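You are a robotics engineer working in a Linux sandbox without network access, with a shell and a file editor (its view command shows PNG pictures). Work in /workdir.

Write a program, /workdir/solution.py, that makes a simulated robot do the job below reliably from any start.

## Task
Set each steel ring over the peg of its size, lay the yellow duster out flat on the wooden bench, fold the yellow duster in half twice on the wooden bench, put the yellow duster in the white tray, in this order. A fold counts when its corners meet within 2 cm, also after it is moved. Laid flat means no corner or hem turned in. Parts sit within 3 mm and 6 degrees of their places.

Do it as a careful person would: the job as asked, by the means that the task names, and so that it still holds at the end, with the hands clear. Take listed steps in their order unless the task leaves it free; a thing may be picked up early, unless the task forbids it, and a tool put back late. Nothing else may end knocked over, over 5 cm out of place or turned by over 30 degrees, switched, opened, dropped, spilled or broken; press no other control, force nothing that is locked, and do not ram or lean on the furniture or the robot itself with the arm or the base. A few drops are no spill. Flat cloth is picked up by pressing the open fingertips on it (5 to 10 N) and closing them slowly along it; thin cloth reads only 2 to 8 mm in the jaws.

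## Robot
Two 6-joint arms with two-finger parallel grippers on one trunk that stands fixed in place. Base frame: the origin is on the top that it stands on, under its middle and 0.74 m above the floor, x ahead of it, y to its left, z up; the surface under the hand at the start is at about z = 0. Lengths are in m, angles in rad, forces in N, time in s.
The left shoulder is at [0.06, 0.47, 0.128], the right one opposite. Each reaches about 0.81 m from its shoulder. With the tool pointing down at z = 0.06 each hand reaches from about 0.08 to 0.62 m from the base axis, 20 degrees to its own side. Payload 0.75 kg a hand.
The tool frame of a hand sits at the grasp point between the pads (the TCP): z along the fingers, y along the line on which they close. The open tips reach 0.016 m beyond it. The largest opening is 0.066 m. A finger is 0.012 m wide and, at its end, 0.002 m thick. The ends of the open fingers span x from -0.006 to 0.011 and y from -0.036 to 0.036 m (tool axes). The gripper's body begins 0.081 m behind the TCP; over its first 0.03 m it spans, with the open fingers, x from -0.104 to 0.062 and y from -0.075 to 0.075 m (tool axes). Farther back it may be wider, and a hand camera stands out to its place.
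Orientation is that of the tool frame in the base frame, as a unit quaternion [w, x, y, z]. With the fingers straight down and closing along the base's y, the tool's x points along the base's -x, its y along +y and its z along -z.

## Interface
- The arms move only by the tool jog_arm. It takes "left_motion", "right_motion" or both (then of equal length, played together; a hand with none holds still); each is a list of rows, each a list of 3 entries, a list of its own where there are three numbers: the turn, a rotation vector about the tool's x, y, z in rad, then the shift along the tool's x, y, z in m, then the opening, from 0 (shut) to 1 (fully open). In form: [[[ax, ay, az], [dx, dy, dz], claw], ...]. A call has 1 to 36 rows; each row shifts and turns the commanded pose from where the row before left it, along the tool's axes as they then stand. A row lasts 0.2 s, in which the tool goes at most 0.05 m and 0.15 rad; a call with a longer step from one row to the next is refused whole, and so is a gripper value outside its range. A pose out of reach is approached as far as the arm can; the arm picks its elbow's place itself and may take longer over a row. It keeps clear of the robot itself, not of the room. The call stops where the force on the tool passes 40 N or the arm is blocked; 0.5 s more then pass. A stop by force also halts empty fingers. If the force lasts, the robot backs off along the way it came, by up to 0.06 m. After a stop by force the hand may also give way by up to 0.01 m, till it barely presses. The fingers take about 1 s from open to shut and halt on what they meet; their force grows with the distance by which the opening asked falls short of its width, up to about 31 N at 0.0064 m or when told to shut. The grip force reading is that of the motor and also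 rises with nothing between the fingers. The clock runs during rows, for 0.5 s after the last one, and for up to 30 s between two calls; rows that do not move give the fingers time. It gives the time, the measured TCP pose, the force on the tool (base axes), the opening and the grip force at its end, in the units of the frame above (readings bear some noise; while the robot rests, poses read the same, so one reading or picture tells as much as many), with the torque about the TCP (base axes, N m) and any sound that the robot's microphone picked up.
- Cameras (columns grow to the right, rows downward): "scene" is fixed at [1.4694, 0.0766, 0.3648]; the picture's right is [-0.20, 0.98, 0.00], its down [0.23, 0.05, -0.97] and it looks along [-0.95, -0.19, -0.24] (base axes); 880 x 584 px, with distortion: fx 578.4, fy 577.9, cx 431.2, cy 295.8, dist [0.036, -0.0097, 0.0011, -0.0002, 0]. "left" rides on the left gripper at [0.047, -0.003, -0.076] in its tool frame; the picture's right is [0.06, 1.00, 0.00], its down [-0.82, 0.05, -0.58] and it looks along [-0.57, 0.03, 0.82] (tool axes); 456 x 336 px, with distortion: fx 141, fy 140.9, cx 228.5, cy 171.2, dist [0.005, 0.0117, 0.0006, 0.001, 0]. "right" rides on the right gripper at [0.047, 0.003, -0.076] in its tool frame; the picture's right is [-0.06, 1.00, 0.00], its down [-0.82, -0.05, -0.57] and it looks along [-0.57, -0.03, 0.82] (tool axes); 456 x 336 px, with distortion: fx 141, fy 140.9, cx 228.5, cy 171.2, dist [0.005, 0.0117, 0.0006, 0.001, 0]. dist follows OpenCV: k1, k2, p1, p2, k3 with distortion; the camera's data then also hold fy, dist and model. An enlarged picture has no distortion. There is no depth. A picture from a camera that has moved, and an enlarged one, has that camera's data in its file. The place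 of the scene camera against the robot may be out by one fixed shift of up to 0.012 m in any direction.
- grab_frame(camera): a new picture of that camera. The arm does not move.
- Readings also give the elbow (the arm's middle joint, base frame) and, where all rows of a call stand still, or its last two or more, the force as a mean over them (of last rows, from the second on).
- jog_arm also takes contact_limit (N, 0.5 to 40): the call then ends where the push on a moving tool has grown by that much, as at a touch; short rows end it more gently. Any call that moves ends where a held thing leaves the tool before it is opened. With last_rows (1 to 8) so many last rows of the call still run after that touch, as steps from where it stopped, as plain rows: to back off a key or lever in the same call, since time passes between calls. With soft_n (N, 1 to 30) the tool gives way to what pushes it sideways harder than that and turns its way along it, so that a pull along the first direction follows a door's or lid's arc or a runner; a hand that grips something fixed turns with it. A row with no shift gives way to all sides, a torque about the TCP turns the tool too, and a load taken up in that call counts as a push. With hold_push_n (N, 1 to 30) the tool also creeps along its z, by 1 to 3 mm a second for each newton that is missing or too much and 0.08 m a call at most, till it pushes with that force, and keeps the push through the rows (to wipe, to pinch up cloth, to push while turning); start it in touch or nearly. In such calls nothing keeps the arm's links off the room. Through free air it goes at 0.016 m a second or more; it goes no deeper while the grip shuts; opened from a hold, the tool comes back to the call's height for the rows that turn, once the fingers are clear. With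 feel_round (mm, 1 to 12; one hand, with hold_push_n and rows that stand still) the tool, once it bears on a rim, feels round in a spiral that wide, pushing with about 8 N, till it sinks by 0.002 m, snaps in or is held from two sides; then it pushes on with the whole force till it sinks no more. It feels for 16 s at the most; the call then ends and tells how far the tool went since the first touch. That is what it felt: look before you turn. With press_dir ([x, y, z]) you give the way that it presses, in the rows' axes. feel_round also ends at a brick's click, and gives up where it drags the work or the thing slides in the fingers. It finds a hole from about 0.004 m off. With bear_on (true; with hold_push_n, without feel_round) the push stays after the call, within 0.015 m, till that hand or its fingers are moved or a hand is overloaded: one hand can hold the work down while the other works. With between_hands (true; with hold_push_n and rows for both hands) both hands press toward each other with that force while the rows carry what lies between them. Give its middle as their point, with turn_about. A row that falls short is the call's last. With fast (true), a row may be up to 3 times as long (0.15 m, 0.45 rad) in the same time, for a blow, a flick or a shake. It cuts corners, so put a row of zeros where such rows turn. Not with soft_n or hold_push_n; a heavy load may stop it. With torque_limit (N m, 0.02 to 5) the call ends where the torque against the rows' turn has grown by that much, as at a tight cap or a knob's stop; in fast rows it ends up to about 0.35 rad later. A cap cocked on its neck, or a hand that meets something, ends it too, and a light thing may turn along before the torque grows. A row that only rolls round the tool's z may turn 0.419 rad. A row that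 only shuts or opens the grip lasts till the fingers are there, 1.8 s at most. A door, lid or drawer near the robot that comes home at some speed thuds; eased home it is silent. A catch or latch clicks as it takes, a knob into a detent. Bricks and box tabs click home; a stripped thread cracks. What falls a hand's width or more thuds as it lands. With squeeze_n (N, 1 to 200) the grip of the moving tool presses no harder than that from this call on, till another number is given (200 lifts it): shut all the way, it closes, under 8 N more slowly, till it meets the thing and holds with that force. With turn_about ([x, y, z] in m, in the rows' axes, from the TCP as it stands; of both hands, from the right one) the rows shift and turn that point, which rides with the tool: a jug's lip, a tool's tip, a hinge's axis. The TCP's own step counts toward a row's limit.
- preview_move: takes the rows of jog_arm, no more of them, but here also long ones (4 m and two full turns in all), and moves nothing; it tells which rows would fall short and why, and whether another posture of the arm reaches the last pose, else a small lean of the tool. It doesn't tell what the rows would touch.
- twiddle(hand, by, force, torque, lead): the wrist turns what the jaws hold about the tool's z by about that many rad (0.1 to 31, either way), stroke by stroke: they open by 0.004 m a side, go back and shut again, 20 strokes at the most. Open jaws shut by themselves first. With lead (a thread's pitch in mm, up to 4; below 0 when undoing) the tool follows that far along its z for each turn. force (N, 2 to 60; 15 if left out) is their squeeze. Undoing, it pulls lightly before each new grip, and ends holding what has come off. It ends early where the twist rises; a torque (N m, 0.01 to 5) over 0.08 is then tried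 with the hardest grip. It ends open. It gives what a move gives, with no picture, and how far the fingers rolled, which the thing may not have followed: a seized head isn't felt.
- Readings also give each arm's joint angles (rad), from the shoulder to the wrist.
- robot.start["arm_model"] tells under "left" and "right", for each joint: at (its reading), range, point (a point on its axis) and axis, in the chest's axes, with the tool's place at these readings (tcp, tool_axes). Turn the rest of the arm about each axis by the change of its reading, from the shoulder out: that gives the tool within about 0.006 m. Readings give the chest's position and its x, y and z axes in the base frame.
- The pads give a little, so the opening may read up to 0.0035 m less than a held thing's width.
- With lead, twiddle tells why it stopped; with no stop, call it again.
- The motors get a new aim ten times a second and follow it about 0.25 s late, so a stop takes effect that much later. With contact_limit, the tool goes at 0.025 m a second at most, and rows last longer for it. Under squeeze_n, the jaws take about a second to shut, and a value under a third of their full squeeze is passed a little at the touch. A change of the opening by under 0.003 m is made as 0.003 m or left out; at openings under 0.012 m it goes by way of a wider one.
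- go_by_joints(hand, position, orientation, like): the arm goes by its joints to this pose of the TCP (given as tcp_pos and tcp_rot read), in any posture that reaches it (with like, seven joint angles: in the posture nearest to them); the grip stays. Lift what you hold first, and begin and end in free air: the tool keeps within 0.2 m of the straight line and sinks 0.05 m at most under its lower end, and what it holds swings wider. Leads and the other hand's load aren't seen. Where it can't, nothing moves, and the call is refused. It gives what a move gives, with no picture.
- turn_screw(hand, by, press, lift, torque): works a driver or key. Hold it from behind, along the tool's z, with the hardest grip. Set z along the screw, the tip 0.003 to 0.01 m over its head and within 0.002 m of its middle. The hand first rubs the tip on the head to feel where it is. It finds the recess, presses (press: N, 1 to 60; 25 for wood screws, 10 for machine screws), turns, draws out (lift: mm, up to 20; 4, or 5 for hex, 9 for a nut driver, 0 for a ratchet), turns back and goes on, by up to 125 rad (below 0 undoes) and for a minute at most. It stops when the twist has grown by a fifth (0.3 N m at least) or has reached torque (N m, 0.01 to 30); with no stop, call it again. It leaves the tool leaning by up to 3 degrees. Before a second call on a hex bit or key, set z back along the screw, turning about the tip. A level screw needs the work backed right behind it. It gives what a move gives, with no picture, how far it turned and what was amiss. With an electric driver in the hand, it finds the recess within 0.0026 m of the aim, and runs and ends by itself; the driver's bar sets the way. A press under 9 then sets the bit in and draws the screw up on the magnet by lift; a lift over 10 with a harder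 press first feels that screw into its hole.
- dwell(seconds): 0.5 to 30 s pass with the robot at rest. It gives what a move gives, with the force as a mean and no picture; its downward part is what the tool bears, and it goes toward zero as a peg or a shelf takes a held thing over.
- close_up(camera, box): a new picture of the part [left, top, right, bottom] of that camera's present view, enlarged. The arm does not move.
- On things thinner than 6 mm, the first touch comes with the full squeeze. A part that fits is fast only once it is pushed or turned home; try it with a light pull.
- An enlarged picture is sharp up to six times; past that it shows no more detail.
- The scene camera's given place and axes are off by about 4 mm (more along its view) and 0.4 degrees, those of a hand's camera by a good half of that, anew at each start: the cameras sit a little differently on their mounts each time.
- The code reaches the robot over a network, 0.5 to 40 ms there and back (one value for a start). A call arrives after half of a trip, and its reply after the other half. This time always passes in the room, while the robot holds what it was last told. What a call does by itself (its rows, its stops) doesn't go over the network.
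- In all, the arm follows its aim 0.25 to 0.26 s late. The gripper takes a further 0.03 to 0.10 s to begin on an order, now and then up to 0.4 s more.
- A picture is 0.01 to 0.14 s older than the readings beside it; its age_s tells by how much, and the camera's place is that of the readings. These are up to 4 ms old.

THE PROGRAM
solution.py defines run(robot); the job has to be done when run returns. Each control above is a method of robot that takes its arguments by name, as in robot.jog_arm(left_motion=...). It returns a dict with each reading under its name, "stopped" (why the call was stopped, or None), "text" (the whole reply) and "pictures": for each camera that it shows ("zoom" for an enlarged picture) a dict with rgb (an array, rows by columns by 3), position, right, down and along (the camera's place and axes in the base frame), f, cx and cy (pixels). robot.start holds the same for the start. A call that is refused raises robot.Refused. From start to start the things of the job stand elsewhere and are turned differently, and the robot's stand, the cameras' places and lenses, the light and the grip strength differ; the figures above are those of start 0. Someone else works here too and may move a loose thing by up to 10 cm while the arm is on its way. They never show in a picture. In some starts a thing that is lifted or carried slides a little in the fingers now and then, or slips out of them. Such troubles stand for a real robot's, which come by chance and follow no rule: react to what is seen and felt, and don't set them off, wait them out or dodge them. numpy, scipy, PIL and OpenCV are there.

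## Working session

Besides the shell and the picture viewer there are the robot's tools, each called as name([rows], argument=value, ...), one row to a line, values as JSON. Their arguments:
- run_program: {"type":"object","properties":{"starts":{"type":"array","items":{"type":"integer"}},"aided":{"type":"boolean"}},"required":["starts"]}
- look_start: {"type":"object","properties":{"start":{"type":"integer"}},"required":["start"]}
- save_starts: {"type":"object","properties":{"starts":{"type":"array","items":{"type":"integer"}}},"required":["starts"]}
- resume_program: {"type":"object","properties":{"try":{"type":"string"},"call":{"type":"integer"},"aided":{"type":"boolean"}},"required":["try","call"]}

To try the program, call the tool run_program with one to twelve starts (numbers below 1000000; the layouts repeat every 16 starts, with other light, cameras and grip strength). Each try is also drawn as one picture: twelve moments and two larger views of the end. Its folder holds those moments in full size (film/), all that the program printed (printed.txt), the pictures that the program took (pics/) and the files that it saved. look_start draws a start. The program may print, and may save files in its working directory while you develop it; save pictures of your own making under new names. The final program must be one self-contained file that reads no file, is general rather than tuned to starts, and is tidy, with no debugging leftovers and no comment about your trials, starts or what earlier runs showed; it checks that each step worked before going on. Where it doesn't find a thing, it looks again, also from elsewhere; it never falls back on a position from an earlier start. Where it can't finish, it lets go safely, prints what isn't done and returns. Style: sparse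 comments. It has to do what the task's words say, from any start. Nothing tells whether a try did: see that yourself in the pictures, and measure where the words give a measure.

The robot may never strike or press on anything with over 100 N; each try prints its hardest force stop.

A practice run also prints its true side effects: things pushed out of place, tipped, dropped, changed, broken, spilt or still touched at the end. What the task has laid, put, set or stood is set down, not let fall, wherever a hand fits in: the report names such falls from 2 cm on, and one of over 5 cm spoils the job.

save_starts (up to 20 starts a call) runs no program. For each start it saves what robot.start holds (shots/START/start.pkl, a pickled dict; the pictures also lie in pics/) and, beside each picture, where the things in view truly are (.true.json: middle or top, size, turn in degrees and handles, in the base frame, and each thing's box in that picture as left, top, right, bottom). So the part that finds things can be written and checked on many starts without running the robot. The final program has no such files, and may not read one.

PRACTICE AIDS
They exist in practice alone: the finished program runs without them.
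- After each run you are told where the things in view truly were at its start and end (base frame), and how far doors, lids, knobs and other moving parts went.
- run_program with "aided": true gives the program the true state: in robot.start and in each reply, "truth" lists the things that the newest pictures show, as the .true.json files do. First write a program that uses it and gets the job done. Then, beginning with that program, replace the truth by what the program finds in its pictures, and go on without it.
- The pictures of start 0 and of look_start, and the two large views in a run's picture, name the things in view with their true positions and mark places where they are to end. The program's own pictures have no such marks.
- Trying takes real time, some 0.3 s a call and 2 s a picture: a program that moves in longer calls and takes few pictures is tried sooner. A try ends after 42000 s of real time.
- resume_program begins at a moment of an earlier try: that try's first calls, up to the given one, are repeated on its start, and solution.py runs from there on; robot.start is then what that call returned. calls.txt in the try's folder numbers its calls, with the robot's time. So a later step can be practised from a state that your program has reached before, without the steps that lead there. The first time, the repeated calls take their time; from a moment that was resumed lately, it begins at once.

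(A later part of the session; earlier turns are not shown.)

```bash
cd /workdir; sed -n 1,110p src/see.py; cat exp/seq.py; cat exp/stow.py; cat exp/ridge3.py
```

```text
BORES = (30, 24, 20, 16, 12, 8)
OUTER = dict(zip(BORES, (0.0534, 0.0473, 0.0423, 0.0373, 0.0322, 0.0272)))
PEG_PLACE = dict(zip(BORES, (0.0, 0.0611, 0.1167, 0.1673, 0.2128, 0.2533)))
THICK = 0.014
CHAMFER = 0.0009
BOARD = 0.010
SEAT = 0.0263
PEG_TOP = 0.043
GRID = 0.0015
ROUND = np.stack([level(a) for a in np.linspace(0, 2 * np.pi, 36, endpoint=False)])


class View:
    """An undistorted picture from a hand's camera."""

    def __init__(self, picture, hand):
        self.hand, self.reading, self.opening = hand, hand.reading, hand.width
        self.focal = picture["f"]
        self.middle = np.array([picture["cx"], picture["cy"]])
        pos, rot = self.reading
        axes = Rotation.from_matrix(np.c_[picture["right"], picture["down"], picture["along"]]).as_matrix()
        self.swing = (rot @ hand.mount[1]).T @ axes
        self.locate()
        self.rgb = picture["rgb"]
        self.logs = np.log(cv2.GaussianBlur(self.rgb.astype(np.float32), (0, 0), 0.8) + 6)
        light = np.exp(self.logs).mean(2)
        self.layers = np.dstack([light / np.median(light), 1.5 * (self.logs[..., 0] - self.logs[..., 2])])

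    def locate(self):
        self.pos, rot = self.hand.camera(self.reading)
        self.rot = rot @ self.swing

    def clear(self, points):
        """Which points are in the picture and not behind a finger."""
        pos, rot = self.hand.true(*self.reading)
        lens, rays = (self.pos - pos) @ rot, (points - self.pos) @ rot
        near = lens + rays * (lens[0] - 0.012) / np.maximum(-rays[..., :1], 1e-6)
        far = lens + rays / np.maximum(-rays[..., :1] / (lens[0] + 0.007), rays[..., 2:] / (TIP - lens[2]))
        aside = abs(near[..., 1]) - self.opening / 2
        hidden = (near[..., 2] < TIP + 0.004 - 0.4 * np.maximum(0, aside - 0.005)) & (abs(far[..., 1]) > self.opening / 2 - 0.005)
        return self.inside(self.project(points)) & ~hidden

    def plan(self, centre, half):
        """The ground round a point as seen from above: places, log colours and where they are valid."""
        ticks = np.arange(-half, half + GRID / 2, GRID)
        places = centre + np.stack(np.meshgrid(ticks, ticks, [0.0], indexing="ij"), -1)[:, :, 0]
        valid = self.clear(places)
        if valid.sum() < 100:
            raise Trouble("the camera does not show the place")
        return places, self.sample(self.logs, self.project(places)), valid

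    def project(self, points):
        local = (points - self.pos) @ self.rot
        return self.focal * local[..., :2] / np.maximum(local[..., 2:], 1e-3) + self.middle

    def ground(self, pixels, z):
        flat = (pixels - self.middle) / self.focal
        rays = np.concatenate([flat, np.ones_like(flat[..., :1])], -1) @ self.rot.T
        return self.pos + rays * (z - self.pos[2]) / np.minimum(rays[..., 2:], -0.02)

    def inside(self, pixels, margin=2):
        return ((pixels >= margin) & (pixels < np.array(self.rgb.shape[1::-1]) - margin)).all(-1)

    def pixel(self, point):
        """Size of a pixel at the point."""
        return (point - self.pos) @ self.rot[:, 2] / self.focal

    @staticmethod
    def sample(image, pixels):
        flat = pixels.reshape(-1, pixels.shape[-2], 2).astype(np.float32)
        values = np.concatenate([cv2.remap(image, part, None, cv2.INTER_LINEAR, borderMode=cv2.BORDER_REPLICATE)
                                 for part in np.array_split(flat, len(flat) // 30000 + 1)])
        return values.reshape(pixels.shape[:-1] + image.shape[2:])

    def grain(self, blur):
        """Edge directions as doubled angles, of nearly unit length where an edge is clear."""
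        smooth = cv2.GaussianBlur(self.layers, (0, 0), blur)
        slope = (np.gradient(smooth, axis=1) + 1j * np.gradient(smooth, axis=0)) * blur
        field = (slope ** 2).sum(2) / ((abs(slope) ** 2).sum(2) + 0.07 ** 2)
        return np.dstack([field.real, field.imag]).astype(np.float32)

    def normals(self, points, tangents):
        pixels = self.project(points)
        along = unit(self.project(points + 1e-4 * tangents) - pixels)
        return pixels, along[..., ::-1] * [1, -1]

    def agreement(self, grain, points, tangents):
        pixels, across = self.normals(points, tangents)
        doubled = np.stack([across[..., 0] ** 2 - across[..., 1] ** 2, 2 * across[..., 0] * across[..., 1]], -1)
        return (self.sample(grain, pixels) * doubled).sum(-1) * self.inside(pixels)

    def snap(self, model, start, spread, windows):
        """Fits model(x) -> (points, tangents) to the edges nearby; gives x and which points lie on one."""
        x = np.array(start, float)
        for window in windows:
            points, tangents = model(x)
            pixels, across = self.normals(points, tangents)
            size = self.pixel(points.mean(0))
            span = max(2.5, window / size)
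            steps = np.linspace(-span, span, 41)
            profile = self.sample(self.layers, pixels[:, None] + across[:, None] * steps[:, None])
            strength = norm(gaussian_filter1d(profile, 1.5, axis=1, order=1, mode="nearest")) * 20 / span
            peak = (strength * np.exp(-0.7 * (steps / span) ** 2)).argmax(1)
            weight = strength ** 2 * (abs(np.arange(41) - peak[:, None]) <= 3) + 1e-12
            edges = pixels + across * ((weight * steps).sum(1) / weight.sum(1))[:, None]
            seen = self.inside(pixels, 4) & (strength[np.arange(len(peak)), peak] > 0.025) & (abs(peak - 20) < 18)
            noise = max(0.5, 0.12 * span)

import sys,re,ast,numpy as np
for run in sys.argv[1:]:
    out=[]
    for l in open(run+'/log.txt'):
        if l.startswith('SEATED'): out.append('S%d'%(l.split('}')[0].count(',')+1 if '{' in l else 0))
        if l.startswith('SHEET'): cur=re.match(r'SHEET t=(\d+) folds (\d)',l)
        if l.startswith('DUSTER sheet'):
            c=np.array(ast.literal_eval(re.search(r'own (\[\[.*?\]\])',l).group(1))); D=np.linalg.norm(c[:,None]-c,axis=2)
            f=int(cur.group(2)); x='' if not f else '{%d}'%D.max() if f==2 else '{%d,%d}'%tuple(np.sort(D[np.triu_indices(4,1)])[:2])
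            out.append(f"{l.split()[3][1:]}{x}")
        if l.startswith('PINCH'): out.append(dict(first='q',trail='t',apex='a',pair='p',middle='m',fold1='F',fold2='G',stow='S')[l.split()[1]]+('!' if 'FAIL' in l else '')+(l.split()[-2] if l.split()[1] in('fold2','stow') else ''))
        if l.startswith('IRON'): out.append('i')
        if l.startswith('SHORT'): out.append('short')
        if l.startswith('TROUBLE') and out: out.append('<'+' '.join(l.split()[1:])[-14:]+'>')
        if l.startswith('DONE'): out.append('DONE@%d\n     '%float(l.split()[2]))
    s=' '.join(out); s=re.sub(r'(p|F) \1(?=[ \n])',r'\1',s); s=re.sub(r'(<[^>]*> )\1+',lambda m:m.group(1)+'x%d '%(len(m.group(0))//len(m.group(1))),s); s=re.sub(r'(?<=\bi) (?=i)','',s).replace('q t a','qta')
    print(run.split('start')[-1],s)
import re,sys,numpy as np
np.set_printoptions(linewidth=200)
sp=lambda c:int(np.linalg.norm((c[:,None]-c)[...,:2],axis=2).max())
for d in sys.argv[1:]:
    L=open(d+'/log.txt').read().split('\n'); V={}; on=False; out=[]
    for i,l in enumerate(L):
        if l.startswith('V '): V=eval(l[2:])
        if l.startswith('SHEET'):
            was=on; on='folds 2' in l
            if on and not was: out=[d.split('start')[-1],str(V['stow']),V['down2'],V['down3']]
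        if on and l.startswith('DUSTER'):
            c=np.array(eval(re.search(r'own (\[\[.*?\]\])',l)[1])); out.append(f'{l.split()[1]}:{sp(c)}')
        if on and l.startswith('PINCH stow'): out.append('w'+l.split()[-2])
        if on and 'corners from tips' in l: out.append('up:%d'%sp(np.array(eval(l[l.index('['):]))))
        if on and l.startswith('DONE'): print(*out); on=False
import re,sys,numpy as np
np.set_printoptions(linewidth=200)
for d in sys.argv[1:]:
    L=open(d+'/log.txt').read().split('\n'); V={}
    for i,l in enumerate(L):
        if l.startswith('V '): V=eval(l[2:])
        if l.startswith('DUSTER'): last=np.array(eval(re.search(r'own (\[\[.*?\]\])',l)[1]))
        if l.startswith('RIDGE fold2'):
            m=re.match(r'RIDGE (\w+) (\w+) along (\[.*?\]) across (\[.*?\]) gap (\d+) M (.*)',l); al,ac=np.array(eval(m[3])),np.array(eval(m[4]))
            if m[2]=='before': b=(al,ac,m[6]); continue
            o=np.lexsort((last[:,2],np.sign(ac)))
            P=[re.search(r'off (\[.*?\]) roll (\S+) tilt (\S+) F (\S+) w (\S+)',x).groups() for x in L[i:i+14] if x.startswith('PINCH')]
            print(d.split('start')[-1],'o',V['open2'],V['push'],'z',last[o,2],'al',b[0][o],'d',(al-b[0])[o],'ac',b[1][o],'d',(ac-b[1])[o],' | '.join(f'{p[1]} F{p[3]} w{p[4]}' for p in P), b[2])
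```

```bash
cd /workdir; python3 exp/ridge3.py runs/026_start* | cut -c1-230; cat exp/ridge2.py; python3 exp/ridge2.py runs/026_start* | cut -c1-250 | head -70
```

```text
100 o 0.05 8.5 z [2 3 1 5] al [74 74 71 75] d [-2 -2  1  0] ac [-135 -149  147  152] d [ 24  20 -16 -20] 0/0 F9.9 w3.0 | -8/0 F9.1 w6.2 [0.35, 0.09, 0.03] [-0.15, 0.03, 0.0]
100 o 0.05 6.5 z [ 7 10  1  4] al [71 70 69 74] d [-17 -23   3   5] ac [-140 -144  145  154] d [ 15   6 -18 -20] -1/0 F7.3 w1.8 | -5/0 F7.8 w3.0 [0.24, 0.04, 0.08] [-0.15, 0.07, 0.04]
101 o 0.05 6.5 z [10 16  4  6] al [67 67 69 74] d [  2  22 -10 -10] ac [-143 -150  149  134] d [ 15  42 -21 -24] -2/0 F8.0 w2.6 | -2/0 F8.2 w2.2 [0.15, 0.03, 0.01] [-0.35, 0.05, -0.01]
103 o 0.046 6.5 z [1 3 1 7] al [56 77 74 78] d [ 0  5  3 -1] ac [-135 -147  146  145] d [ 10  23 -13 -16] -2/0 F7.9 w2.1 | -1/0 F7.7 w1.6 [0.24, 0.07, 0.01] [-0.21, 0.07, -0.03]
103 o 0.05 8.5 z [1 6 1 1] al [74 80 77 72] d [ -8 -12  -1  -1] ac [-147 -146  147  150] d [ 18  24 -16 -16] -3/0 F10.0 w2.8 | -1/0 F9.6 w2.5 [0.38, 0.08, 0.06] [-0.31, 0.09, 0.03]
104 o 0.046 8.5 z [1 1 1 1] al [74 70 72 73] d [ -2  -9 -19 -17] ac [-154 -152  146  138] d [ 18   8 -10 -15] -4/0 F9.5 w2.0 | -6/0 F10.3 w2.6 [0.4, 0.07, 0.01] [-0.4, 0.1, -0.03]
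104 o 0.046 8.5 z [ 8  9  1 10] al [67 72 70 66] d [-3  9  5  2] ac [-151 -149  142  136] d [ 18  35 -20 -21] -2/0 F9.5 w2.9 | -1/0 F9.8 w2.4 [0.28, 0.02, -0.02] [-0.22, 0.08, 0.05]
105 o 0.046 6.5 z [1 5 1 1] al [66 67 71 69] d [-2 -2 -1  0] ac [-148 -136  147  149] d [ 18  20 -19 -20] -6/0 F8.7 w2.7 | -2/0 F8.6 w7.4 [0.3, 0.0, 0.02] [-0.28, 0.08, 0.05]
106 o 0.046 8.5 z [1 6 2 7] al [60 78 66 73] d [ -7   0 -19 -15] ac [-135 -152  146  137] d [  6  20  -8 -17] -5/0 F10.0 w2.0 | -6/0 F10.0 w2.0 [0.19, 0.02, -0.01] [-0.01, 0.02, 0.08]
109 o 0.046 8.5 z [1 2 1 1] al [72 75 67 68] d [-23  -2  -4  -5] ac [-144 -145  153  144] d [ -4  15 -14 -16] -4/0 F8.8 w2.0 | -3/0 F11.7 w2.6 [0.3, 0.06, 0.04] [-0.4, 0.06, -0.02]
96 o 0.046 6.5 z [4 5 1 9] al [70 75 65 70] d [ 2  2  8 10] ac [-142 -150  151  142] d [ 14  20 -18 -23] -2/0 F9.6 w2.5 | -4/0 F10.5 w2.0 [0.25, 0.03, 0.05] [-0.21, 0.05, 0.01]
97 o 0.046 6.5 z [4 6 1 1] al [71 76 73 73] d [-21  -7   1   1] ac [-152 -142  147  142] d [  1  15 -18 -18] -1/0 F7.7 w2.1 | -4/0 F9.1 w2.3 [0.28, 0.06, 0.08] [-0.14, 0.07, 0.04]
97 o 0.05 6.5 z [1 3 1 2] al [60 75 72 70] d [-17   0   0   0] ac [-130 -146  137  150] d [ -6  18 -13 -12] -2/0 F8.6 w1.8 | -7/0 F8.0 w1.8 [0.32, 0.03, 0.05] [-0.29, 0.06, -0.01]
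98 o 0.046 8.5 z [1 1 1 2] al [82 78 69 65] d [-3 -5  7  6] ac [-151 -148  149  137] d [ 16  13 -18 -12] 3/0 F9.1 w2.2 | -3/0 F9.3 w2.8 [0.23, 0.05, 0.04] [-0.37, -0.02, -0.04]
99 o 0.05 8.5 z [1 8 1 6] al [76 50 64 59] d [-6 -4 11 16] ac [-143 -151  138  149] d [  8  17 -28 -25] -7/0 F10.0 w3.1 | -10/0 F9.5 w1.7 [0.41, 0.02, 0.01] [-0.34, 0.08, 0.02]
99 o 0.046 8.5 z [3 4 1 5] al [64 63 62 68] d [23  6  3  2] ac [-147 -150  142  139] d [ 38  17 -17 -18] -5/0 F9.4 w2.7 | -5/0 F9.4 w2.0 [0.33, 0.02, 0.05] [-0.23, 0.05, 0.03]
import re,sys,numpy as np
np.set_printoptions(linewidth=200)
for d in sys.argv[1:]:
    L=open(d+'/log.txt').read().split('\n'); V={}
    for i,l in enumerate(L):
        if l.startswith('V '): V=eval(l[2:])
        if l.startswith('DUSTER'): last=np.array(eval(re.search(r'own (\[\[.*?\]\])',l)[1]))
        if l.startswith('RIDGE') and 'after' in l:
            rest=[]
            for m in L[i+1:]:
                if m.startswith('TROUBLE'): break
                if m.startswith(('DUSTER','DOWN')): rest.append(m)
                if m.startswith('DUSTER sheet'): break
            if not any('sheet' in m for m in rest): continue
            m=re.match(r'RIDGE (\w+) (\w+) along (\[.*?\]) across (\[.*?\]) gap (\d+)',l); al,ac=np.array(eval(m[3])),np.array(eval(m[4]))
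            o=np.lexsort((np.sign(ac),np.sign(al)))
            print(d[-2:],m[1],V['down1'],'open',V['open'+m[1][-1]],'z0',last[o,2],'along',al[o],'across',ac[o],'gap',m[5])
            for r in rest:
                if r.startswith('DUSTER'):
                    c=np.array(eval(re.search(r'own (\[\[.*?\]\])',r)[1]))[o]
                    if m[1]=='fold1': print('    ',r.split()[1][:4],c[0]-c[1],c[2]-c[3],'   ',c.tolist())
                    else: print('    ',r.split()[1][:4],(c-c.mean(0).round().astype(int)).tolist())
00 fold1 long open 0.043 z0 [1 1 2 7] along [-135 -154  156  142] across [-133  123 -131  126] gap 247
     hang [17 15  1] [25 12 -3]     [[412, -89, 33], [395, -104, 32], [418, 199, 39], [393, 187, 42]]
     down [ 3 14 -2] [7 5 4]     [[316, -94, 1], [313, -108, 3], [318, 193, 5], [311, 188, 1]]
     shee [ 1 14 -1] [5 5 4]     [[313, -94, 2], [312, -108, 3], [316, 193, 5], [311, 188, 1]]
00 fold2 long open 0.05 z0 [3 2 5 1] along [72 72 75 72] across [-129 -111  132  131] gap 95
     hang [[0, -5, -8], [7, -2, 19], [1, 7, -5], [-9, -2, -6]]
     down [[2, -9, 2], [2, 8, 1], [4, 5, -3], [-6, -4, 1]]
     shee [[0, -8, 3], [1, 8, 1], [5, 5, -3], [-5, -4, 1]]
00 fold1 long open 0.046 z0 [1 4 3 8] along [-139 -147  156  140] across [-129  126 -133  127] gap 249
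     hang [6 7 3] [10 14 -2]     [[403, -89, 29], [397, -96, 26], [391, 203, 31], [381, 189, 33]]
     down [ 6  3 -3] [16  6  0]     [[308, -98, 6], [302, -101, 9], [315, 196, 1], [299, 190, 1]]
     shee [ 1  3 -3] [4 9 3]     [[302, -95, 7], [301, -98, 10], [302, 200, 4], [298, 191, 1]]
00 fold2 long open 0.05 z0 [10  7  4  1] along [47 54 79 72] across [-138 -125  134  127] gap 96
     hang [[-13, -2, -11], [16, -24, 15], [35, -1, 8], [-38, 27, -11]]
     down [[-11, 0, 6], [15, -2, -1], [36, 4, -2], [-39, -4, -2]]
     shee [[-12, 1, 6], [15, -1, -1], [35, 4, -3], [-40, -3, -3]]
01 fold1 topple open 0.046 z0 [9 1 5 2] along [-161 -146  130  148] across [-107  131 -133  127] gap 252
     hang [  6 -15  18] [  5 -14   3]     [[405, -117, 47], [399, -102, 29], [396, 173, 33], [391, 187, 30]]
     down [ 0 -6  7] [  6 -15   2]     [[297, -109, 19], [297, -103, 12], [314, 173, 6], [308, 188, 4]]
     shee [ 0 -7  6] [  5 -15   2]     [[301, -113, 16], [301, -106, 10], [309, 171, 6], [304, 186, 4]]
01 fold2 topple open 0.05 z0 [16 10  4  6] along [89 69 59 64] across [-108 -128  128  110] gap 91
     hang [[18, -5, 16], [-8, -10, -7], [-4, 7, -12], [-6, 10, 3]]
     down [[17, 4, 2], [-11, -9, 9], [-4, -6, -5], [-1, 12, -5]]
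     shee [[16, 5, 2], [-12, -8, 10], [-4, -8, -5], [-1, 10, -5]]
03 fold1 long open 0.046 z0 [ 1 10  6  1] along [-146 -144  147  148] across [-136  121 -133  124] gap 250
     hang [23 -4 -5] [ 7 -1  1]     [[410, -102, 28], [387, -98, 33], [403, 190, 30], [396, 191, 29]]
     down [ 22 -11   2] [ 5 -2  6]     [[320, -100, 3], [298, -89, 1], [317, 191, 7], [312, 193, 1]]
     shee [ 21 -11   2] [ 4 -1  6]     [[319, -100, 3], [298, -89, 1], [315, 192, 7], [311, 193, 1]]
03 fold2 long open 0.046 z0 [3 1 7 1] along [82 56 77 77] across [-124 -125  129  133] gap 98
     hang [[13, -18, 9], [-9, 0, 2], [-9, 14, -4], [6, 5, -7]]
     down [[7, -9, 0], [-17, 3, 0], [7, 12, -1], [5, -4, -1]]
     shee [[8, -2, 1], [-19, 1, 0], [6, 9, -1], [4, -7, -1]]
03 fold1 topple open 0.043 z0 [4 4 1 9] along [-149 -153  147  143] across [-137  120 -137  122] gap 248
     hang [ 8  2 -3] [14  2 -4]     [[399, -102, 28], [391, -104, 31], [403, 191, 31], [389, 189, 35]]
     down [9 2 4] [10 -4  0]     [[322, -104, 5], [313, -106, 1], [323, 188, 1], [313, 192, 1]]
     shee [6 1 5] [ 5 -4  0]     [[319, -105, 6], [313, -106, 1], [317, 187, 1], [312, 191, 1]]
04 fold1 long open 0.043 z0 [ 1 10  1  1] along [-157 -146  137  149] across [-130  127 -131  129] gap 250
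     hang [12 -9 -4] [  9 -11   4]     [[391, -106, 32], [379, -97, 36], [403, 183, 44], [394, 194, 40]]
     down [ 5 -4  0] [  4 -11  -1]     [[314, -109, 1], [309, -105, 1], [316, 180, 1], [312, 191, 2]]
     shee [ 4 -2  0] [ 1 -8  0]     [[311, -106, 1], [307, -104, 1], [308, 186, 1], [307, 194, 1]]
04 fold2 long open 0.046 z0 [1 1 1 1] along [72 61 53 56] across [-136 -144  136  123] gap 93
     hang [[49, -17, 20], [-38, -2, -21], [-38, 15, -21], [28, 2, 20]]
     down [[37, 11, 0], [-26, -27, -1], [-36, -26, -1], [24, 42, 0]]
     shee [[38, 11, 0], [-26, -27, -1], [-35, -26, -1], [24, 42, 0]]
04 fold1 long open 0.043 z0 [4 1 9 2] along [-152 -153  136  144] across [-131  128 -124  129] gap 251
     hang [ 8  3 -1] [14 -6  7]     [[405, -102, 26], [397, -105, 27], [403, 183, 40], [389, 189, 33]]
     down [5 2 2] [-2 -6  9]     [[311, -106, 10], [306, -108, 8], [308, 179, 10], [310, 185, 1]]
     shee [4 2 1] [-3 -6  9]     [[310, -105, 9], [306, -107, 8], [307, 180, 10], [310, 186, 1]]
04 fold2 long open 0.046 z0 [ 8  9  1 10] along [64 81 75 68] across [-133 -114  122  115] gap 94
     hang [[-8, -12, -7], [13, -16, 13], [1, 7, -8], [-5, 22, 1]]
     down [[-7, -10, 6], [13, 5, 4], [2, -9, -5], [-8, 15, -5]]
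     shee [[-8, -11, 6], [14, 4, 3], [1, -9, -5], [-9, 15, -5]]
05 fold1 long open 0.043 z0 [6 2 1 1] along [-139 -150  148  148] across [-124  133 -129  131] gap 250
     hang [ 3 11  4] [ 4 -1  1]     [[402, -94, 42], [399, -105, 38], [402, 190, 35], [398, 191, 34]]
     down [ 1 12  4] [ 3 -2  0]     [[306, -93, 5], [305, -105, 1], [312, 190, 1], [309, 192, 1]]
     shee [ 1 12  4] [ 2 -2  0]     [[306, -93, 5], [305, -105, 1], [311, 190, 1], [309, 192, 1]]
05 fold2 long open 0.046 z0 [5 1 1 1] along [65 64 70 69] across [-116 -130  128  129] gap 96
     hang [[-7, -19, 12], [-2, -5, -7], [6, 12, 0], [5, 12, -5]]
     down [[-9, 1, 3], [-4, -14, 3], [11, 12, -3], [2, 2, -3]]
     shee [[-7, 3, 2], [-4, -15, 3], [10, 10, -3], [1, 0, -3]]
06 fold1 topple open 0.046 z0 [2 9 7 1] along [-155 -148  137  146] across [-133  123 -131  126] gap 247
     hang [18 -8 -4] [15 -8  1]     [[404, -110, 40], [386, -102, 44], [405, 180, 38], [390, 188, 37]]
     down [ 18 -17   5] [  7 -10   5]     [[316, -109, 6], [298, -92, 1], [319, 179, 7], [312, 189, 2]]
     shee [ 18 -17   5] [  6 -10   5]     [[316, -109, 6], [298, -92, 1], [318, 179, 7], [312, 189, 2]]
06 fold2 topple open 0.046 z0 [6 1 2 7] along [78 53 47 58] across [-132 -129  138  120] gap 93
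     hang [[85, -28, 13], [-42, -4, -12], [-97, 38, -12], [54, -7, 12]]
     down [[94, 15, 1], [-41, -25, 0], [-112, -8, 0], [59, 16, 0]]
     shee [[94, 17, 1], [-47, -29, 0], [-109, -4, 0], [63, 17, 0]]
09 fold1 topple open 0.043 z0 [1 1 1 1] along [-146 -142  147  155] across [-131  133 -126  133] gap 249
     hang [18 -3  0] [13 -9  6]     [[412, -102, 42], [394, -99, 42], [399, 186, 42], [386, 195, 36]]
```

```bash
cd /workdir; python3 exp/util.py 5 330 '^state2' runs/026_start*; python3 exp/seq.py runs/026_start*
```

```text
100 S6 .29 qta ii .98 F .5{8,14} G3.0 G6.2 .25{16} S2.6 .26{24} DONE@433
      m .22 qta ii .98 F .51{4,10} G1.8 G3.0 .28{75} S8.0 .29{88} m .33 qta ii .98 i
101 S6 .28 q t <d corner shows> .3 <t where it was> .3 m .24 qta ii .98 i .98 p ii .99 F .5{9,15} G2.6 G2.2 .28{31} S2.2 .28{34} DONE@695
      m .33 q short .39 p ii .44 q short .39 q t
102 S6 .23 q t <d corner shows> .47 qta ii .96 i .95 q <rm was held up> .24 m! < pinched there> .25 m .26 q <rm was held up> .23 q! qta ii .85 p ii .94 i .94 p ii .9 <arm is held up> .9 <arm is held up> .9 m .21 q
103 S6 .24 qta <rm was held up> .36 qta ii .0 i .0 F .51{7,23} G2.1 G1.6 .26{27} S1.6 S2.8 .27{57} DONE@523
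      m .32 q short .39 qta! a ii .83 p ii .99 F .53{6,7} G2.8 G2.5
104 S6 .24 qta ii .97 i .98 p ii .99 F .51{4,8} G2.0 G2.6 .3{90} S1.7 .3{93} m .3 qta ii .0 F .51{4,11} G2.9 G2.4 .27{28} S2.7 .27{34} DONE@787
     
105 S6 .27 qta i .81 qta ii .9 i .91 p ii .97 ii .96 p ii .99 F .51{2,12} G2.7 G7.4 .27{29} S9.0 .28{32} DONE@823
     
106 S6 .28 qta ii .92 p ii .97 F .53{12,25} G2.0 G2.0 .36{204} m .22 q short .32 qta ii .97 ii .96 p ii .96 ii .96 p ii .97 F F
109 S6 .28 q! q short .28 qta ii .99 i .0 p ii .0 F .52{4,9} G2.0 G2.6 .28{53} S1.7 .3{71} DONE@618
      m .33 q short .46 qta ii .85 p ii .85 p ii
96 S6 .23 qta i .85 p i .93 ii .95 <arm is held up> .95 <arm is held up> .95 m .21 qta ii .97 i .99 p ii .98 F .51{9,13} G2.5 G2.0 .26{30} S1.5 S2.2 .27{48} DONE@819
     
97 S6 .27 qta ii .98 i .98 F .5{5,11} G2.1 G2.3 .29{85} S1.8 .29{84} DONE@506
      m .31 qta ii .82 p ii .82 p ii .98 F .5{13,22} G1.8 G1.8 .34{212}
98 S6 .26 qta ii .94 i .97 p ii .0 i .0 p ii .0 i .0 p ii .0 F .53{5,12} G2.2 G2.8 .27{29} S2.5 .28{37} DONE@712
      m .35 qta <rm was held up> .66 p ii .97 i .97 p p
99 S6 .26 q t! <t where it was> .43 q t <d corner shows> .39 m .21 q <rm was held up> .22 qta ii .95 i .94 F .52{13,28} G3.1 G1.7 .26{40} S2.4 .26{38} DONE@577
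      m .49 qta ii .98 i .98 F .49{3,7} G2.7 G2.0
```

View /tmp/a.png

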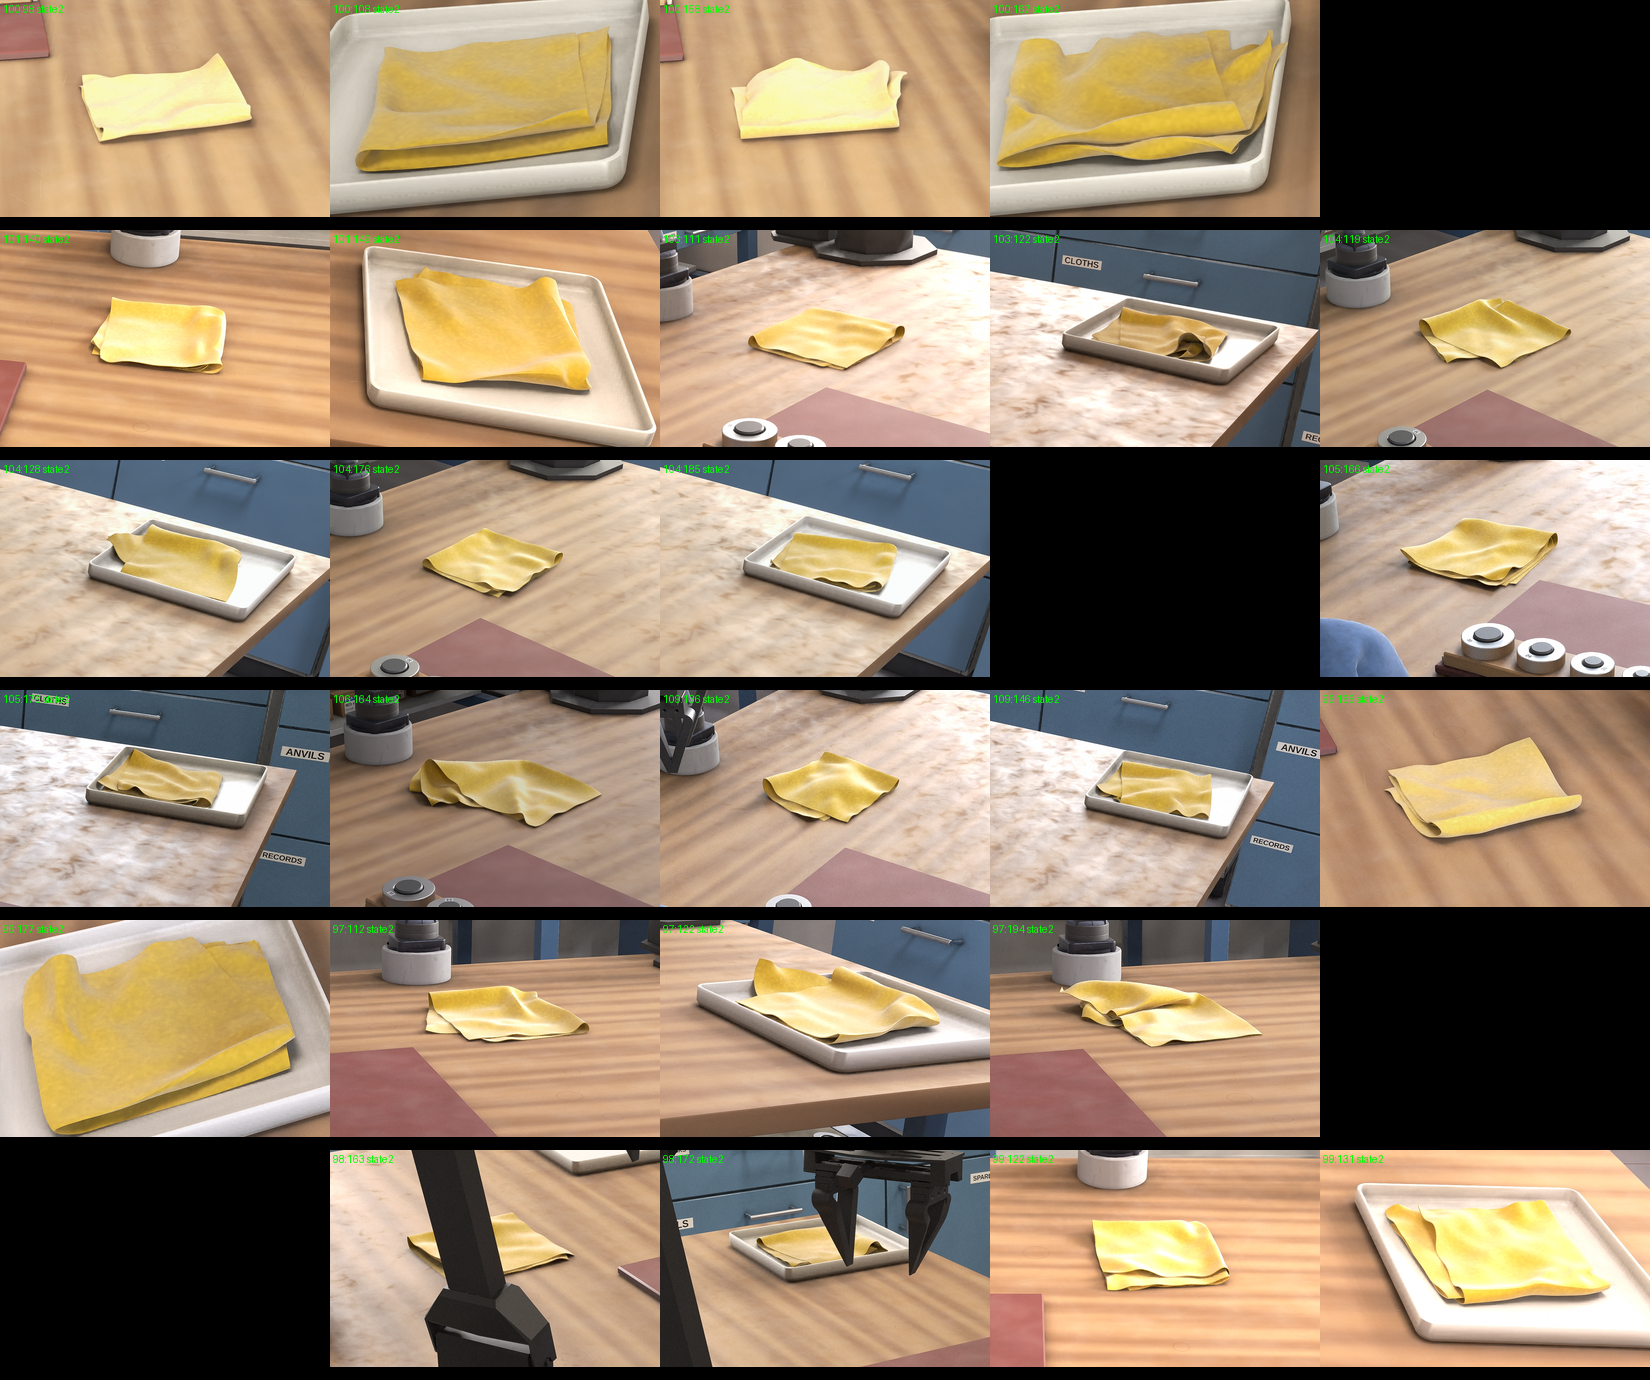

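```bash
cd /workdir; for s in 100 109 97 104 105; do echo == $s; grep -n -B3 -A9 "RIDGE fold2 before" runs/026_start$s/log.txt | grep -E "^\S+\s+\[[0-9]+s|RIDGE" | sed -E 's/^[0-9]+.\s+\[[0-9]+s //' | cut -c1-260 | head -6; done
```

```text
== 100
t=362.8 #322] L [0.29, 0.044, 0.01, -0.004, -0.208, 0.009] e [0.3, -2.9, 8.2][-1, 14, -9] F [1.6, -2.3, 8.3] w 49.8 R [0.186, 0.043, 0.021, 3.133, -0.208, -0.013] e [2.3, -1.9, -1.6][7, 6, 12] F [-0.2, -1.1, 5.2] w 49.9
t=363.6 #323] L [0.29, 0.044, 0.009, -0.004, -0.208, 0.009] e [0.3, -2.8, 8.9][-1, 12, -9] F [-0.1, -1.7, 8.1] w 49.8 R [0.186, 0.043, 0.019, 3.133, -0.208, -0.013] e [2.4, -1.4, 0.0][5, 3, 8] F [0.3, -0.7, 7.3] w 49.9
t=364.3 #324] L [0.29, 0.044, 0.008, -0.004, -0.208, 0.009] e [0.3, -2.8, 9.8][-1, 12, -9] F [0.5, -2.5, 9.9] w 49.8 R [0.186, 0.043, 0.018, 3.133, -0.208, -0.013] e [2.5, -1.2, 1.2][3, 1, 5] F [0.3, 1.2, 9.1] w 49.9
556:RIDGE fold2 before along [74, 74, 75, 71] across [-149, -135, 152, 147] gap 95 M [0.35, 0.09, 0.03] [-0.15, 0.03, 0.0]
t=379.3 #325] L [0.29, 0.044, 0.008, -0.004, -0.208, 0.009] e [0.9, -3.3, 9.7][-4, 12, -11] F [1.7, -1.3, 8.6] w 3.0 R [0.186, 0.043, 0.018, 3.133, -0.208, -0.013] e [2.9, -0.6, 1.4][-4, -5, 2] F [0.2, -1.6, 7.8] w 8.2
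561-RIDGE fold2 after along [72, 72, 75, 72] across [-129, -111, 132, 131] gap 95 M [0.07, 0.13, -0.01] [-0.04, -0.1, 0.04]
== 109
t=546.0 #462] L [0.294, 0.045, 0.021, -0.0, -0.197, -0.013] e [-2.9, 0.6, -2.6][-3, -1, 11] F [1.0, -0.9, 7.2] w 45.9 R [0.187, 0.049, 0.02, 3.145, -0.202, -0.011] e [2.2, -1.6, -4.2][3, 8, 12] F [1.0, 0.7, 3.7] w 45.9
t=546.8 #463] L [0.294, 0.045, 0.02, -0.0, -0.197, -0.013] e [-2.9, 0.6, -1.5][-4, -1, 9] F [-0.2, -0.8, 8.2] w 46.2 R [0.187, 0.049, 0.017, 3.145, -0.202, -0.011] e [2.4, -1.1, -1.8][2, 6, 8] F [0.4, 1.4, 7.3] w 46.2
t=547.5 #464] L [0.294, 0.045, 0.019, -0.0, -0.197, -0.013] e [-2.9, 0.6, -0.6][-4, -1, 9] F [-0.9, -0.7, 8.8] w 46.2 R [0.187, 0.049, 0.016, 3.145, -0.202, -0.011] e [2.4, -1.1, -0.7][4, 0, 8] F [0.8, 5.2, 11.7] w 46.2
774:RIDGE fold2 before along [67, 72, 75, 68] across [153, -144, -145, 144] gap 95 M [0.3, 0.06, 0.04] [-0.4, 0.06, -0.02]
t=553.7 #465] L [0.294, 0.045, 0.019, -0.0, -0.197, -0.013] e [-1.6, 0.8, -0.5][0, -7, 3] F [-0.7, -0.6, 1.8] w 8.6 R [0.187, 0.049, 0.016, 3.145, -0.202, -0.011] e [4.4, -0.8, -0.6][4, -8, 4] F [-0.5, -4.4, 0.1] w 11.9 stopped in row 9 (right hand): the held 
t=559.2 #466] L [0.293, 0.046, 0.019, -0.0, -0.205, -0.01] e [-0.1, -0.3, 0.2][0, 0, -2] F [-0.1, -0.1, 0.6] w 2.0 R [0.192, 0.048, 0.016, 3.149, -0.21, -0.007] e [0.8, 1.1, 1.4][-3, -2, -4] F [-0.2, -3.2, 0.1] w 2.6
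== 97
t=438.3 #374] L [0.288, 0.044, 0.014, -0.015, -0.215, -0.007] e [2.3, -1.5, 2.2][2, 15, 8] F [-1.0, 0.6, 3.2] w 45.5 R [0.187, 0.045, 0.023, 3.13, -0.207, -0.014] e [-0.4, -0.9, -4.3][1, 7, 12] F [0.9, 0.9, 3.0] w 45.5
t=439.1 #375] L [0.288, 0.044, 0.012, -0.015, -0.215, -0.007] e [2.4, -1.8, 4.0][2, 15, 6] F [-0.5, 0.6, 4.4] w 45.8 R [0.187, 0.045, 0.021, 3.13, -0.207, -0.014] e [-0.4, -0.6, -2.5][2, 2, 10] F [-0.1, 4.4, 7.8] w 45.5
t=439.8 #376] L [0.288, 0.044, 0.01, -0.015, -0.215, -0.007] e [2.5, -1.8, 5.5][0, 13, 6] F [0.5, -1.1, 7.7] w 46.0
640:RIDGE fold2 before along [71, 76, 73, 73] across [-152, -142, 147, 142] gap 97 M [0.28, 0.06, 0.08] [-0.14, 0.07, 0.04]
t=449.1 #377] L [0.288, 0.044, 0.01, -0.015, -0.215, -0.007] e [4.2, -2.1, 5.4][5, 13, -6] F [-1.3, 2.1, 6.4] w 2.1 R [0.187, 0.045, 0.021, 3.13, -0.207, -0.014] e [0.2, 0.2, -2.4][2, -4, 6] F [-0.1, -1.9, 6.0] w 2.3
645-RIDGE fold2 after along [50, 69, 74, 74] across [-151, -127, 129, 124] gap 98 M [-0.04, -0.1, 0.05] [0.11, 0.05, 0.07]
== 104
t=451.3 #385] L [0.285, 0.05, 0.008, 0.017, -0.213, 0.002] e [0.8, -2.6, 7.8][0, 12, -5] F [1.5, -2.8, 9.3] w 46.2 R [0.184, 0.049, 0.017, 3.149, -0.206, -0.008] e [2.0, -2.1, 0.2][3, 6, 4] F [-0.1, -1.2, 8.3] w 45.7
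t=452.1 #386] R [0.184, 0.049, 0.016, 3.149, -0.206, -0.008] e [2.2, -1.7, 1.0][3, 4, 4] F [0.0, 3.2, 8.4] w 45.7
t=452.8 #387] R [0.184, 0.049, 0.016, 3.149, -0.206, -0.008] e [2.1, -1.8, 1.7][3, 2, 2] F [0.2, 0.3, 10.3] w 45.7
648:RIDGE fold2 before along [74, 70, 72, 73] across [-154, -152, 146, 138] gap 94 M [0.4, 0.07, 0.01] [-0.4, 0.1, -0.03]
t=461.2 #388] L [0.285, 0.05, 0.008, 0.017, -0.213, 0.002] e [1.6, -2.4, 7.9][1, 12, -7] F [-1.5, 0.9, 9.0] w 2.0 R [0.184, 0.049, 0.016, 3.149, -0.206, -0.008] e [3.5, -1.0, 1.8][2, -6, 0] F [0.2, -4.3, 7.4] w 2.9
653-RIDGE fold2 after along [72, 61, 53, 56] across [-136, -144, 136, 123] gap 93 M [0.01, -0.01, 0.0] [0.13, -0.02, -0.02]
== 105
t=755.9 #622] L [0.293, 0.043, 0.019, -0.019, -0.202, -0.013] e [-1.0, 0.1, -1.1][7, 0, 7] F [0.0, -0.7, 7.2] w 46.4 R [0.185, 0.045, 0.02, 3.121, -0.202, -0.011] e [2.2, -2.2, -4.4][1, 2, 8] F [1.2, 3.0, 5.8] w 46.0
t=756.7 #623] R [0.185, 0.045, 0.019, 3.121, -0.202, -0.011] e [2.1, -2.2, -3.4][3, 2, 11] F [0.9, 2.3, 6.2] w 46.0
t=757.4 #624] R [0.185, 0.045, 0.019, 3.121, -0.202, -0.011] e [2.1, -2.1, -2.6][5, 2, 9] F [1.2, 1.5, 8.6] w 46.0
989:RIDGE fold2 before along [71, 67, 66, 69] across [147, -136, -148, 149] gap 98 M [0.3, 0.0, 0.02] [-0.28, 0.08, 0.05]
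t=765.6 #625] L [0.293, 0.043, 0.019, -0.019, -0.202, -0.013] e [-1.4, -0.1, -1.4][5, -5, 3] F [-0.2, -1.3, 7.0] w 2.7 R [0.185, 0.045, 0.019, 3.121, -0.202, -0.011] e [3.6, -1.9, -2.4][1, -2, 8] F [0.5, -1.7, 6.4] w 8.6
994-RIDGE fold2 after along [70, 65, 64, 69] across [128, -116, -130, 129] gap 96 M [0.09, 0.05, 0.03] [-0.02, -0.05, 0.05]
```

```bash
cd /workdir; python3 exp/util.py 6 300 '^ridge fold2' runs/026_start100 runs/026_start109 runs/026_start97 runs/026_start104 runs/026_start103
```

```text
(no output)
```

View /tmp/a.png

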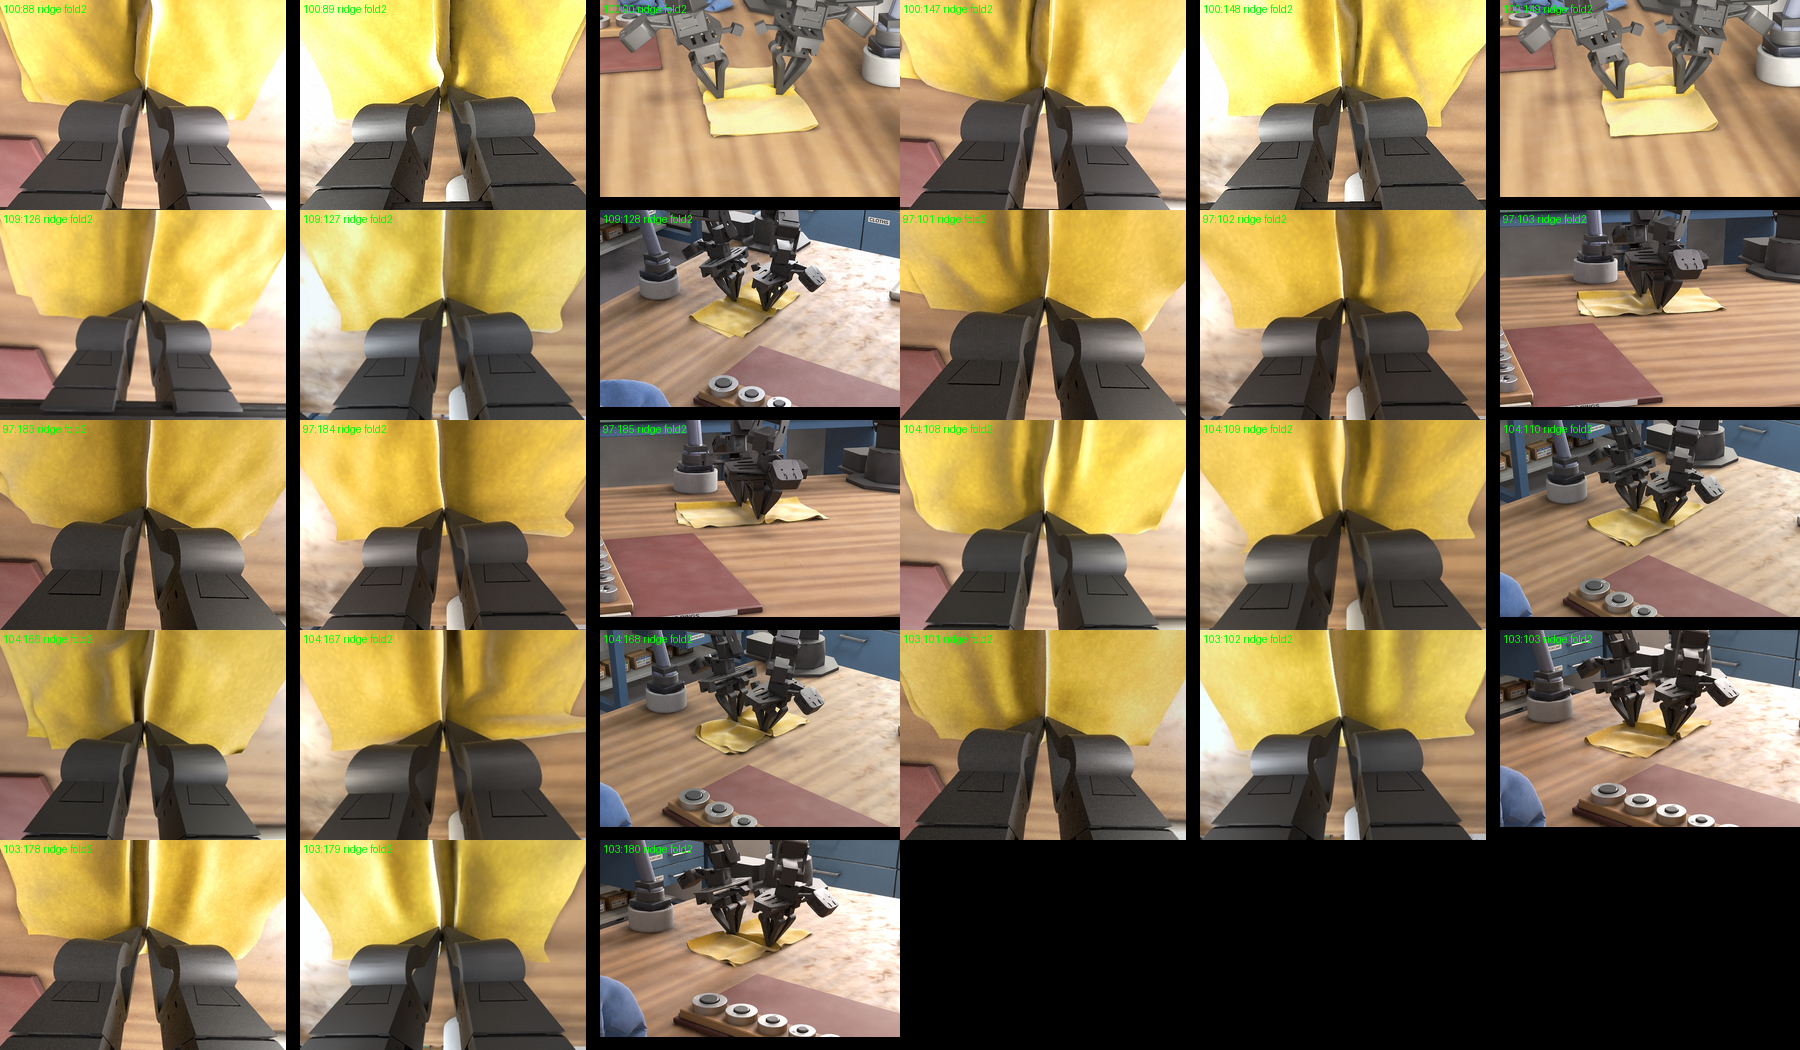

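```bash
cd /workdir; for s in 96 102 105 103 99 98; do echo == $s; grep -n -B1 -E "stopped in row.*(force|block)" runs/026_start$s/log.txt | sed -E 's/\[[0-9]+s //; s/ e \[[^]]*\]\[[^]]*\]//g' | cut -c1-250 | head -12; done
```

```text
== 96
619-  pic 90 left inspect0
620:  t=420.1 #368] L [0.144, 0.202, 0.124, -1.571, -0.0, -0.0] F [-2.6, 4.0, -0.8] w 66.0 R [0.14, 0.009, 0.124, 1.571, 0.0, 0.0] F [-2.5, -7.7, -1.7] w 66.0 stopped in row 9 (left hand): the force on the tool passed its limit at 54 N (the readings 
621:  t=421.5 #369] L [0.144, 0.202, 0.124, -1.571, -0.0, -0.0] F [-1.5, 1.9, 0.5] w 66.0 R [0.14, 0.009, 0.124, 1.571, 0.0, 0.0] F [0.6, 1.6, 0.4] w 66.0 stopped in row 5 (left hand): the force on the tool passed its limit at 52 N (the readings are 
622:  t=422.8 #370] L [0.144, 0.202, 0.124, -1.571, -0.0, -0.0] F [-0.6, 1.3, -0.5] w 66.0 R [0.14, 0.009, 0.124, 1.571, 0.0, 0.0] F [-0.1, 0.7, -0.9] w 66.0 stopped in row 5 (left hand): the force on the tool passed its limit at 49 N (the readings a
--
634-  pic 94 left inspect0
635:  t=435.0 #380] L [0.143, 0.202, 0.124, -1.571, -0.0, -0.0] F [-1.6, 1.8, -0.9] w 66.0 R [0.139, 0.011, 0.124, 1.571, 0.0, 0.0] F [-3.1, -9.1, -1.9] w 66.0 stopped in row 9 (left hand): the force on the tool passed its limit at 55 N (the readings
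636:  t=436.4 #381] L [0.143, 0.202, 0.124, -1.571, -0.0, -0.0] F [-2.4, 2.5, -0.2] w 66.0 R [0.139, 0.011, 0.124, 1.571, 0.0, 0.0] F [-1.9, -4.8, -0.4] w 66.0 stopped in row 5 (left hand): the force on the tool passed its limit at 58 N (the readings
637:  t=437.7 #382] L [0.143, 0.202, 0.124, -1.571, -0.0, -0.0] F [-0.4, 0.6, 0.6] w 66.0 R [0.139, 0.011, 0.124, 1.571, 0.0, 0.0] F [-0.5, -1.2, 0.6] w 66.0 stopped in row 5 (left hand): the force on the tool passed its limit at 48 N (the readings a
== 102
679-TIP take first left [151. 233.] moved [-1.  3.] in -43 flaw 1.6 [0.3 0.5 0.1 0.7 0.  0. ]
680:  t=470.7 #401] L [0.168, 0.186, 0.03, -1.594, 0.01, 0.04] F [-0.6, 0.5, -2.6] w 42.0 stopped in row 4 (right hand): the force on the tool passed its limit at 40 N (the readings are from after the stop); the commanded pose is now the measured one
--
710-  t=505.0 #423] R [0.44, -0.286, 0.032, 0.43, 0.03, 0.033] F [6.0, -2.2, 21.7] w 53.6
711:  t=506.3 #424] R [0.43, -0.302, 0.012, 0.388, -0.023, 0.035] F [-1.2, -0.4, 2.2] w 54.4 stopped in row 3 (right hand): the force on the tool passed its limit at 44 N (the readings are from after the stop); the commanded pose is now the measured 
--
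715-   ease [ 8.9625 -6.2166  8.6785 -6.9589 25.2039 -8.5447]
716:  t=510.0 #427] R [0.439, -0.33, 0.007, 0.345, -0.02, 0.009] F [-2.4, -1.3, 2.5] w 54.2 stopped in row 4 (right hand): the force on the tool passed its limit at 52 N (the readings are from after the stop); the commanded pose is now the measured o
--
734-   ease [  7.0118   3.2504  20.8423 -13.8657  49.7057   8.4333]
735:  t=527.8 #440] R [0.45, -0.325, 0.009, 0.384, -0.071, -0.012] F [-2.5, -0.2, 0.6] w 55.0 stopped in row 4 (right hand): the force on the tool passed its limit at 49 N (the readings are from after the stop); the commanded pose is now the measured
--
== 105
665-  pic 93 left inspect0
666:  t=472.9 #398] L [0.15, 0.271, 0.124, -1.571, -0.0, 0.0] F [-2.8, 4.3, -2.3] w 65.9 R [0.168, 0.07, 0.124, 1.571, -0.0, -0.0] F [2.5, 11.6, 1.5] w 65.5 stopped in row 10 (right hand): the force on the tool passed its limit at 40 N (the readings 
--
702-  pic 100 left inspect0
703:  t=507.8 #427] L [0.147, 0.273, 0.124, -1.571, -0.0, 0.0] F [-2.8, 1.4, -0.6] w 65.9 R [0.165, 0.068, 0.124, 1.571, -0.0, -0.0] F [-1.2, -3.3, -1.0] w 65.9 stopped in row 10 (right hand): the force on the tool passed its limit at 40 N (the readi
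== 103
== 99
== 98
```

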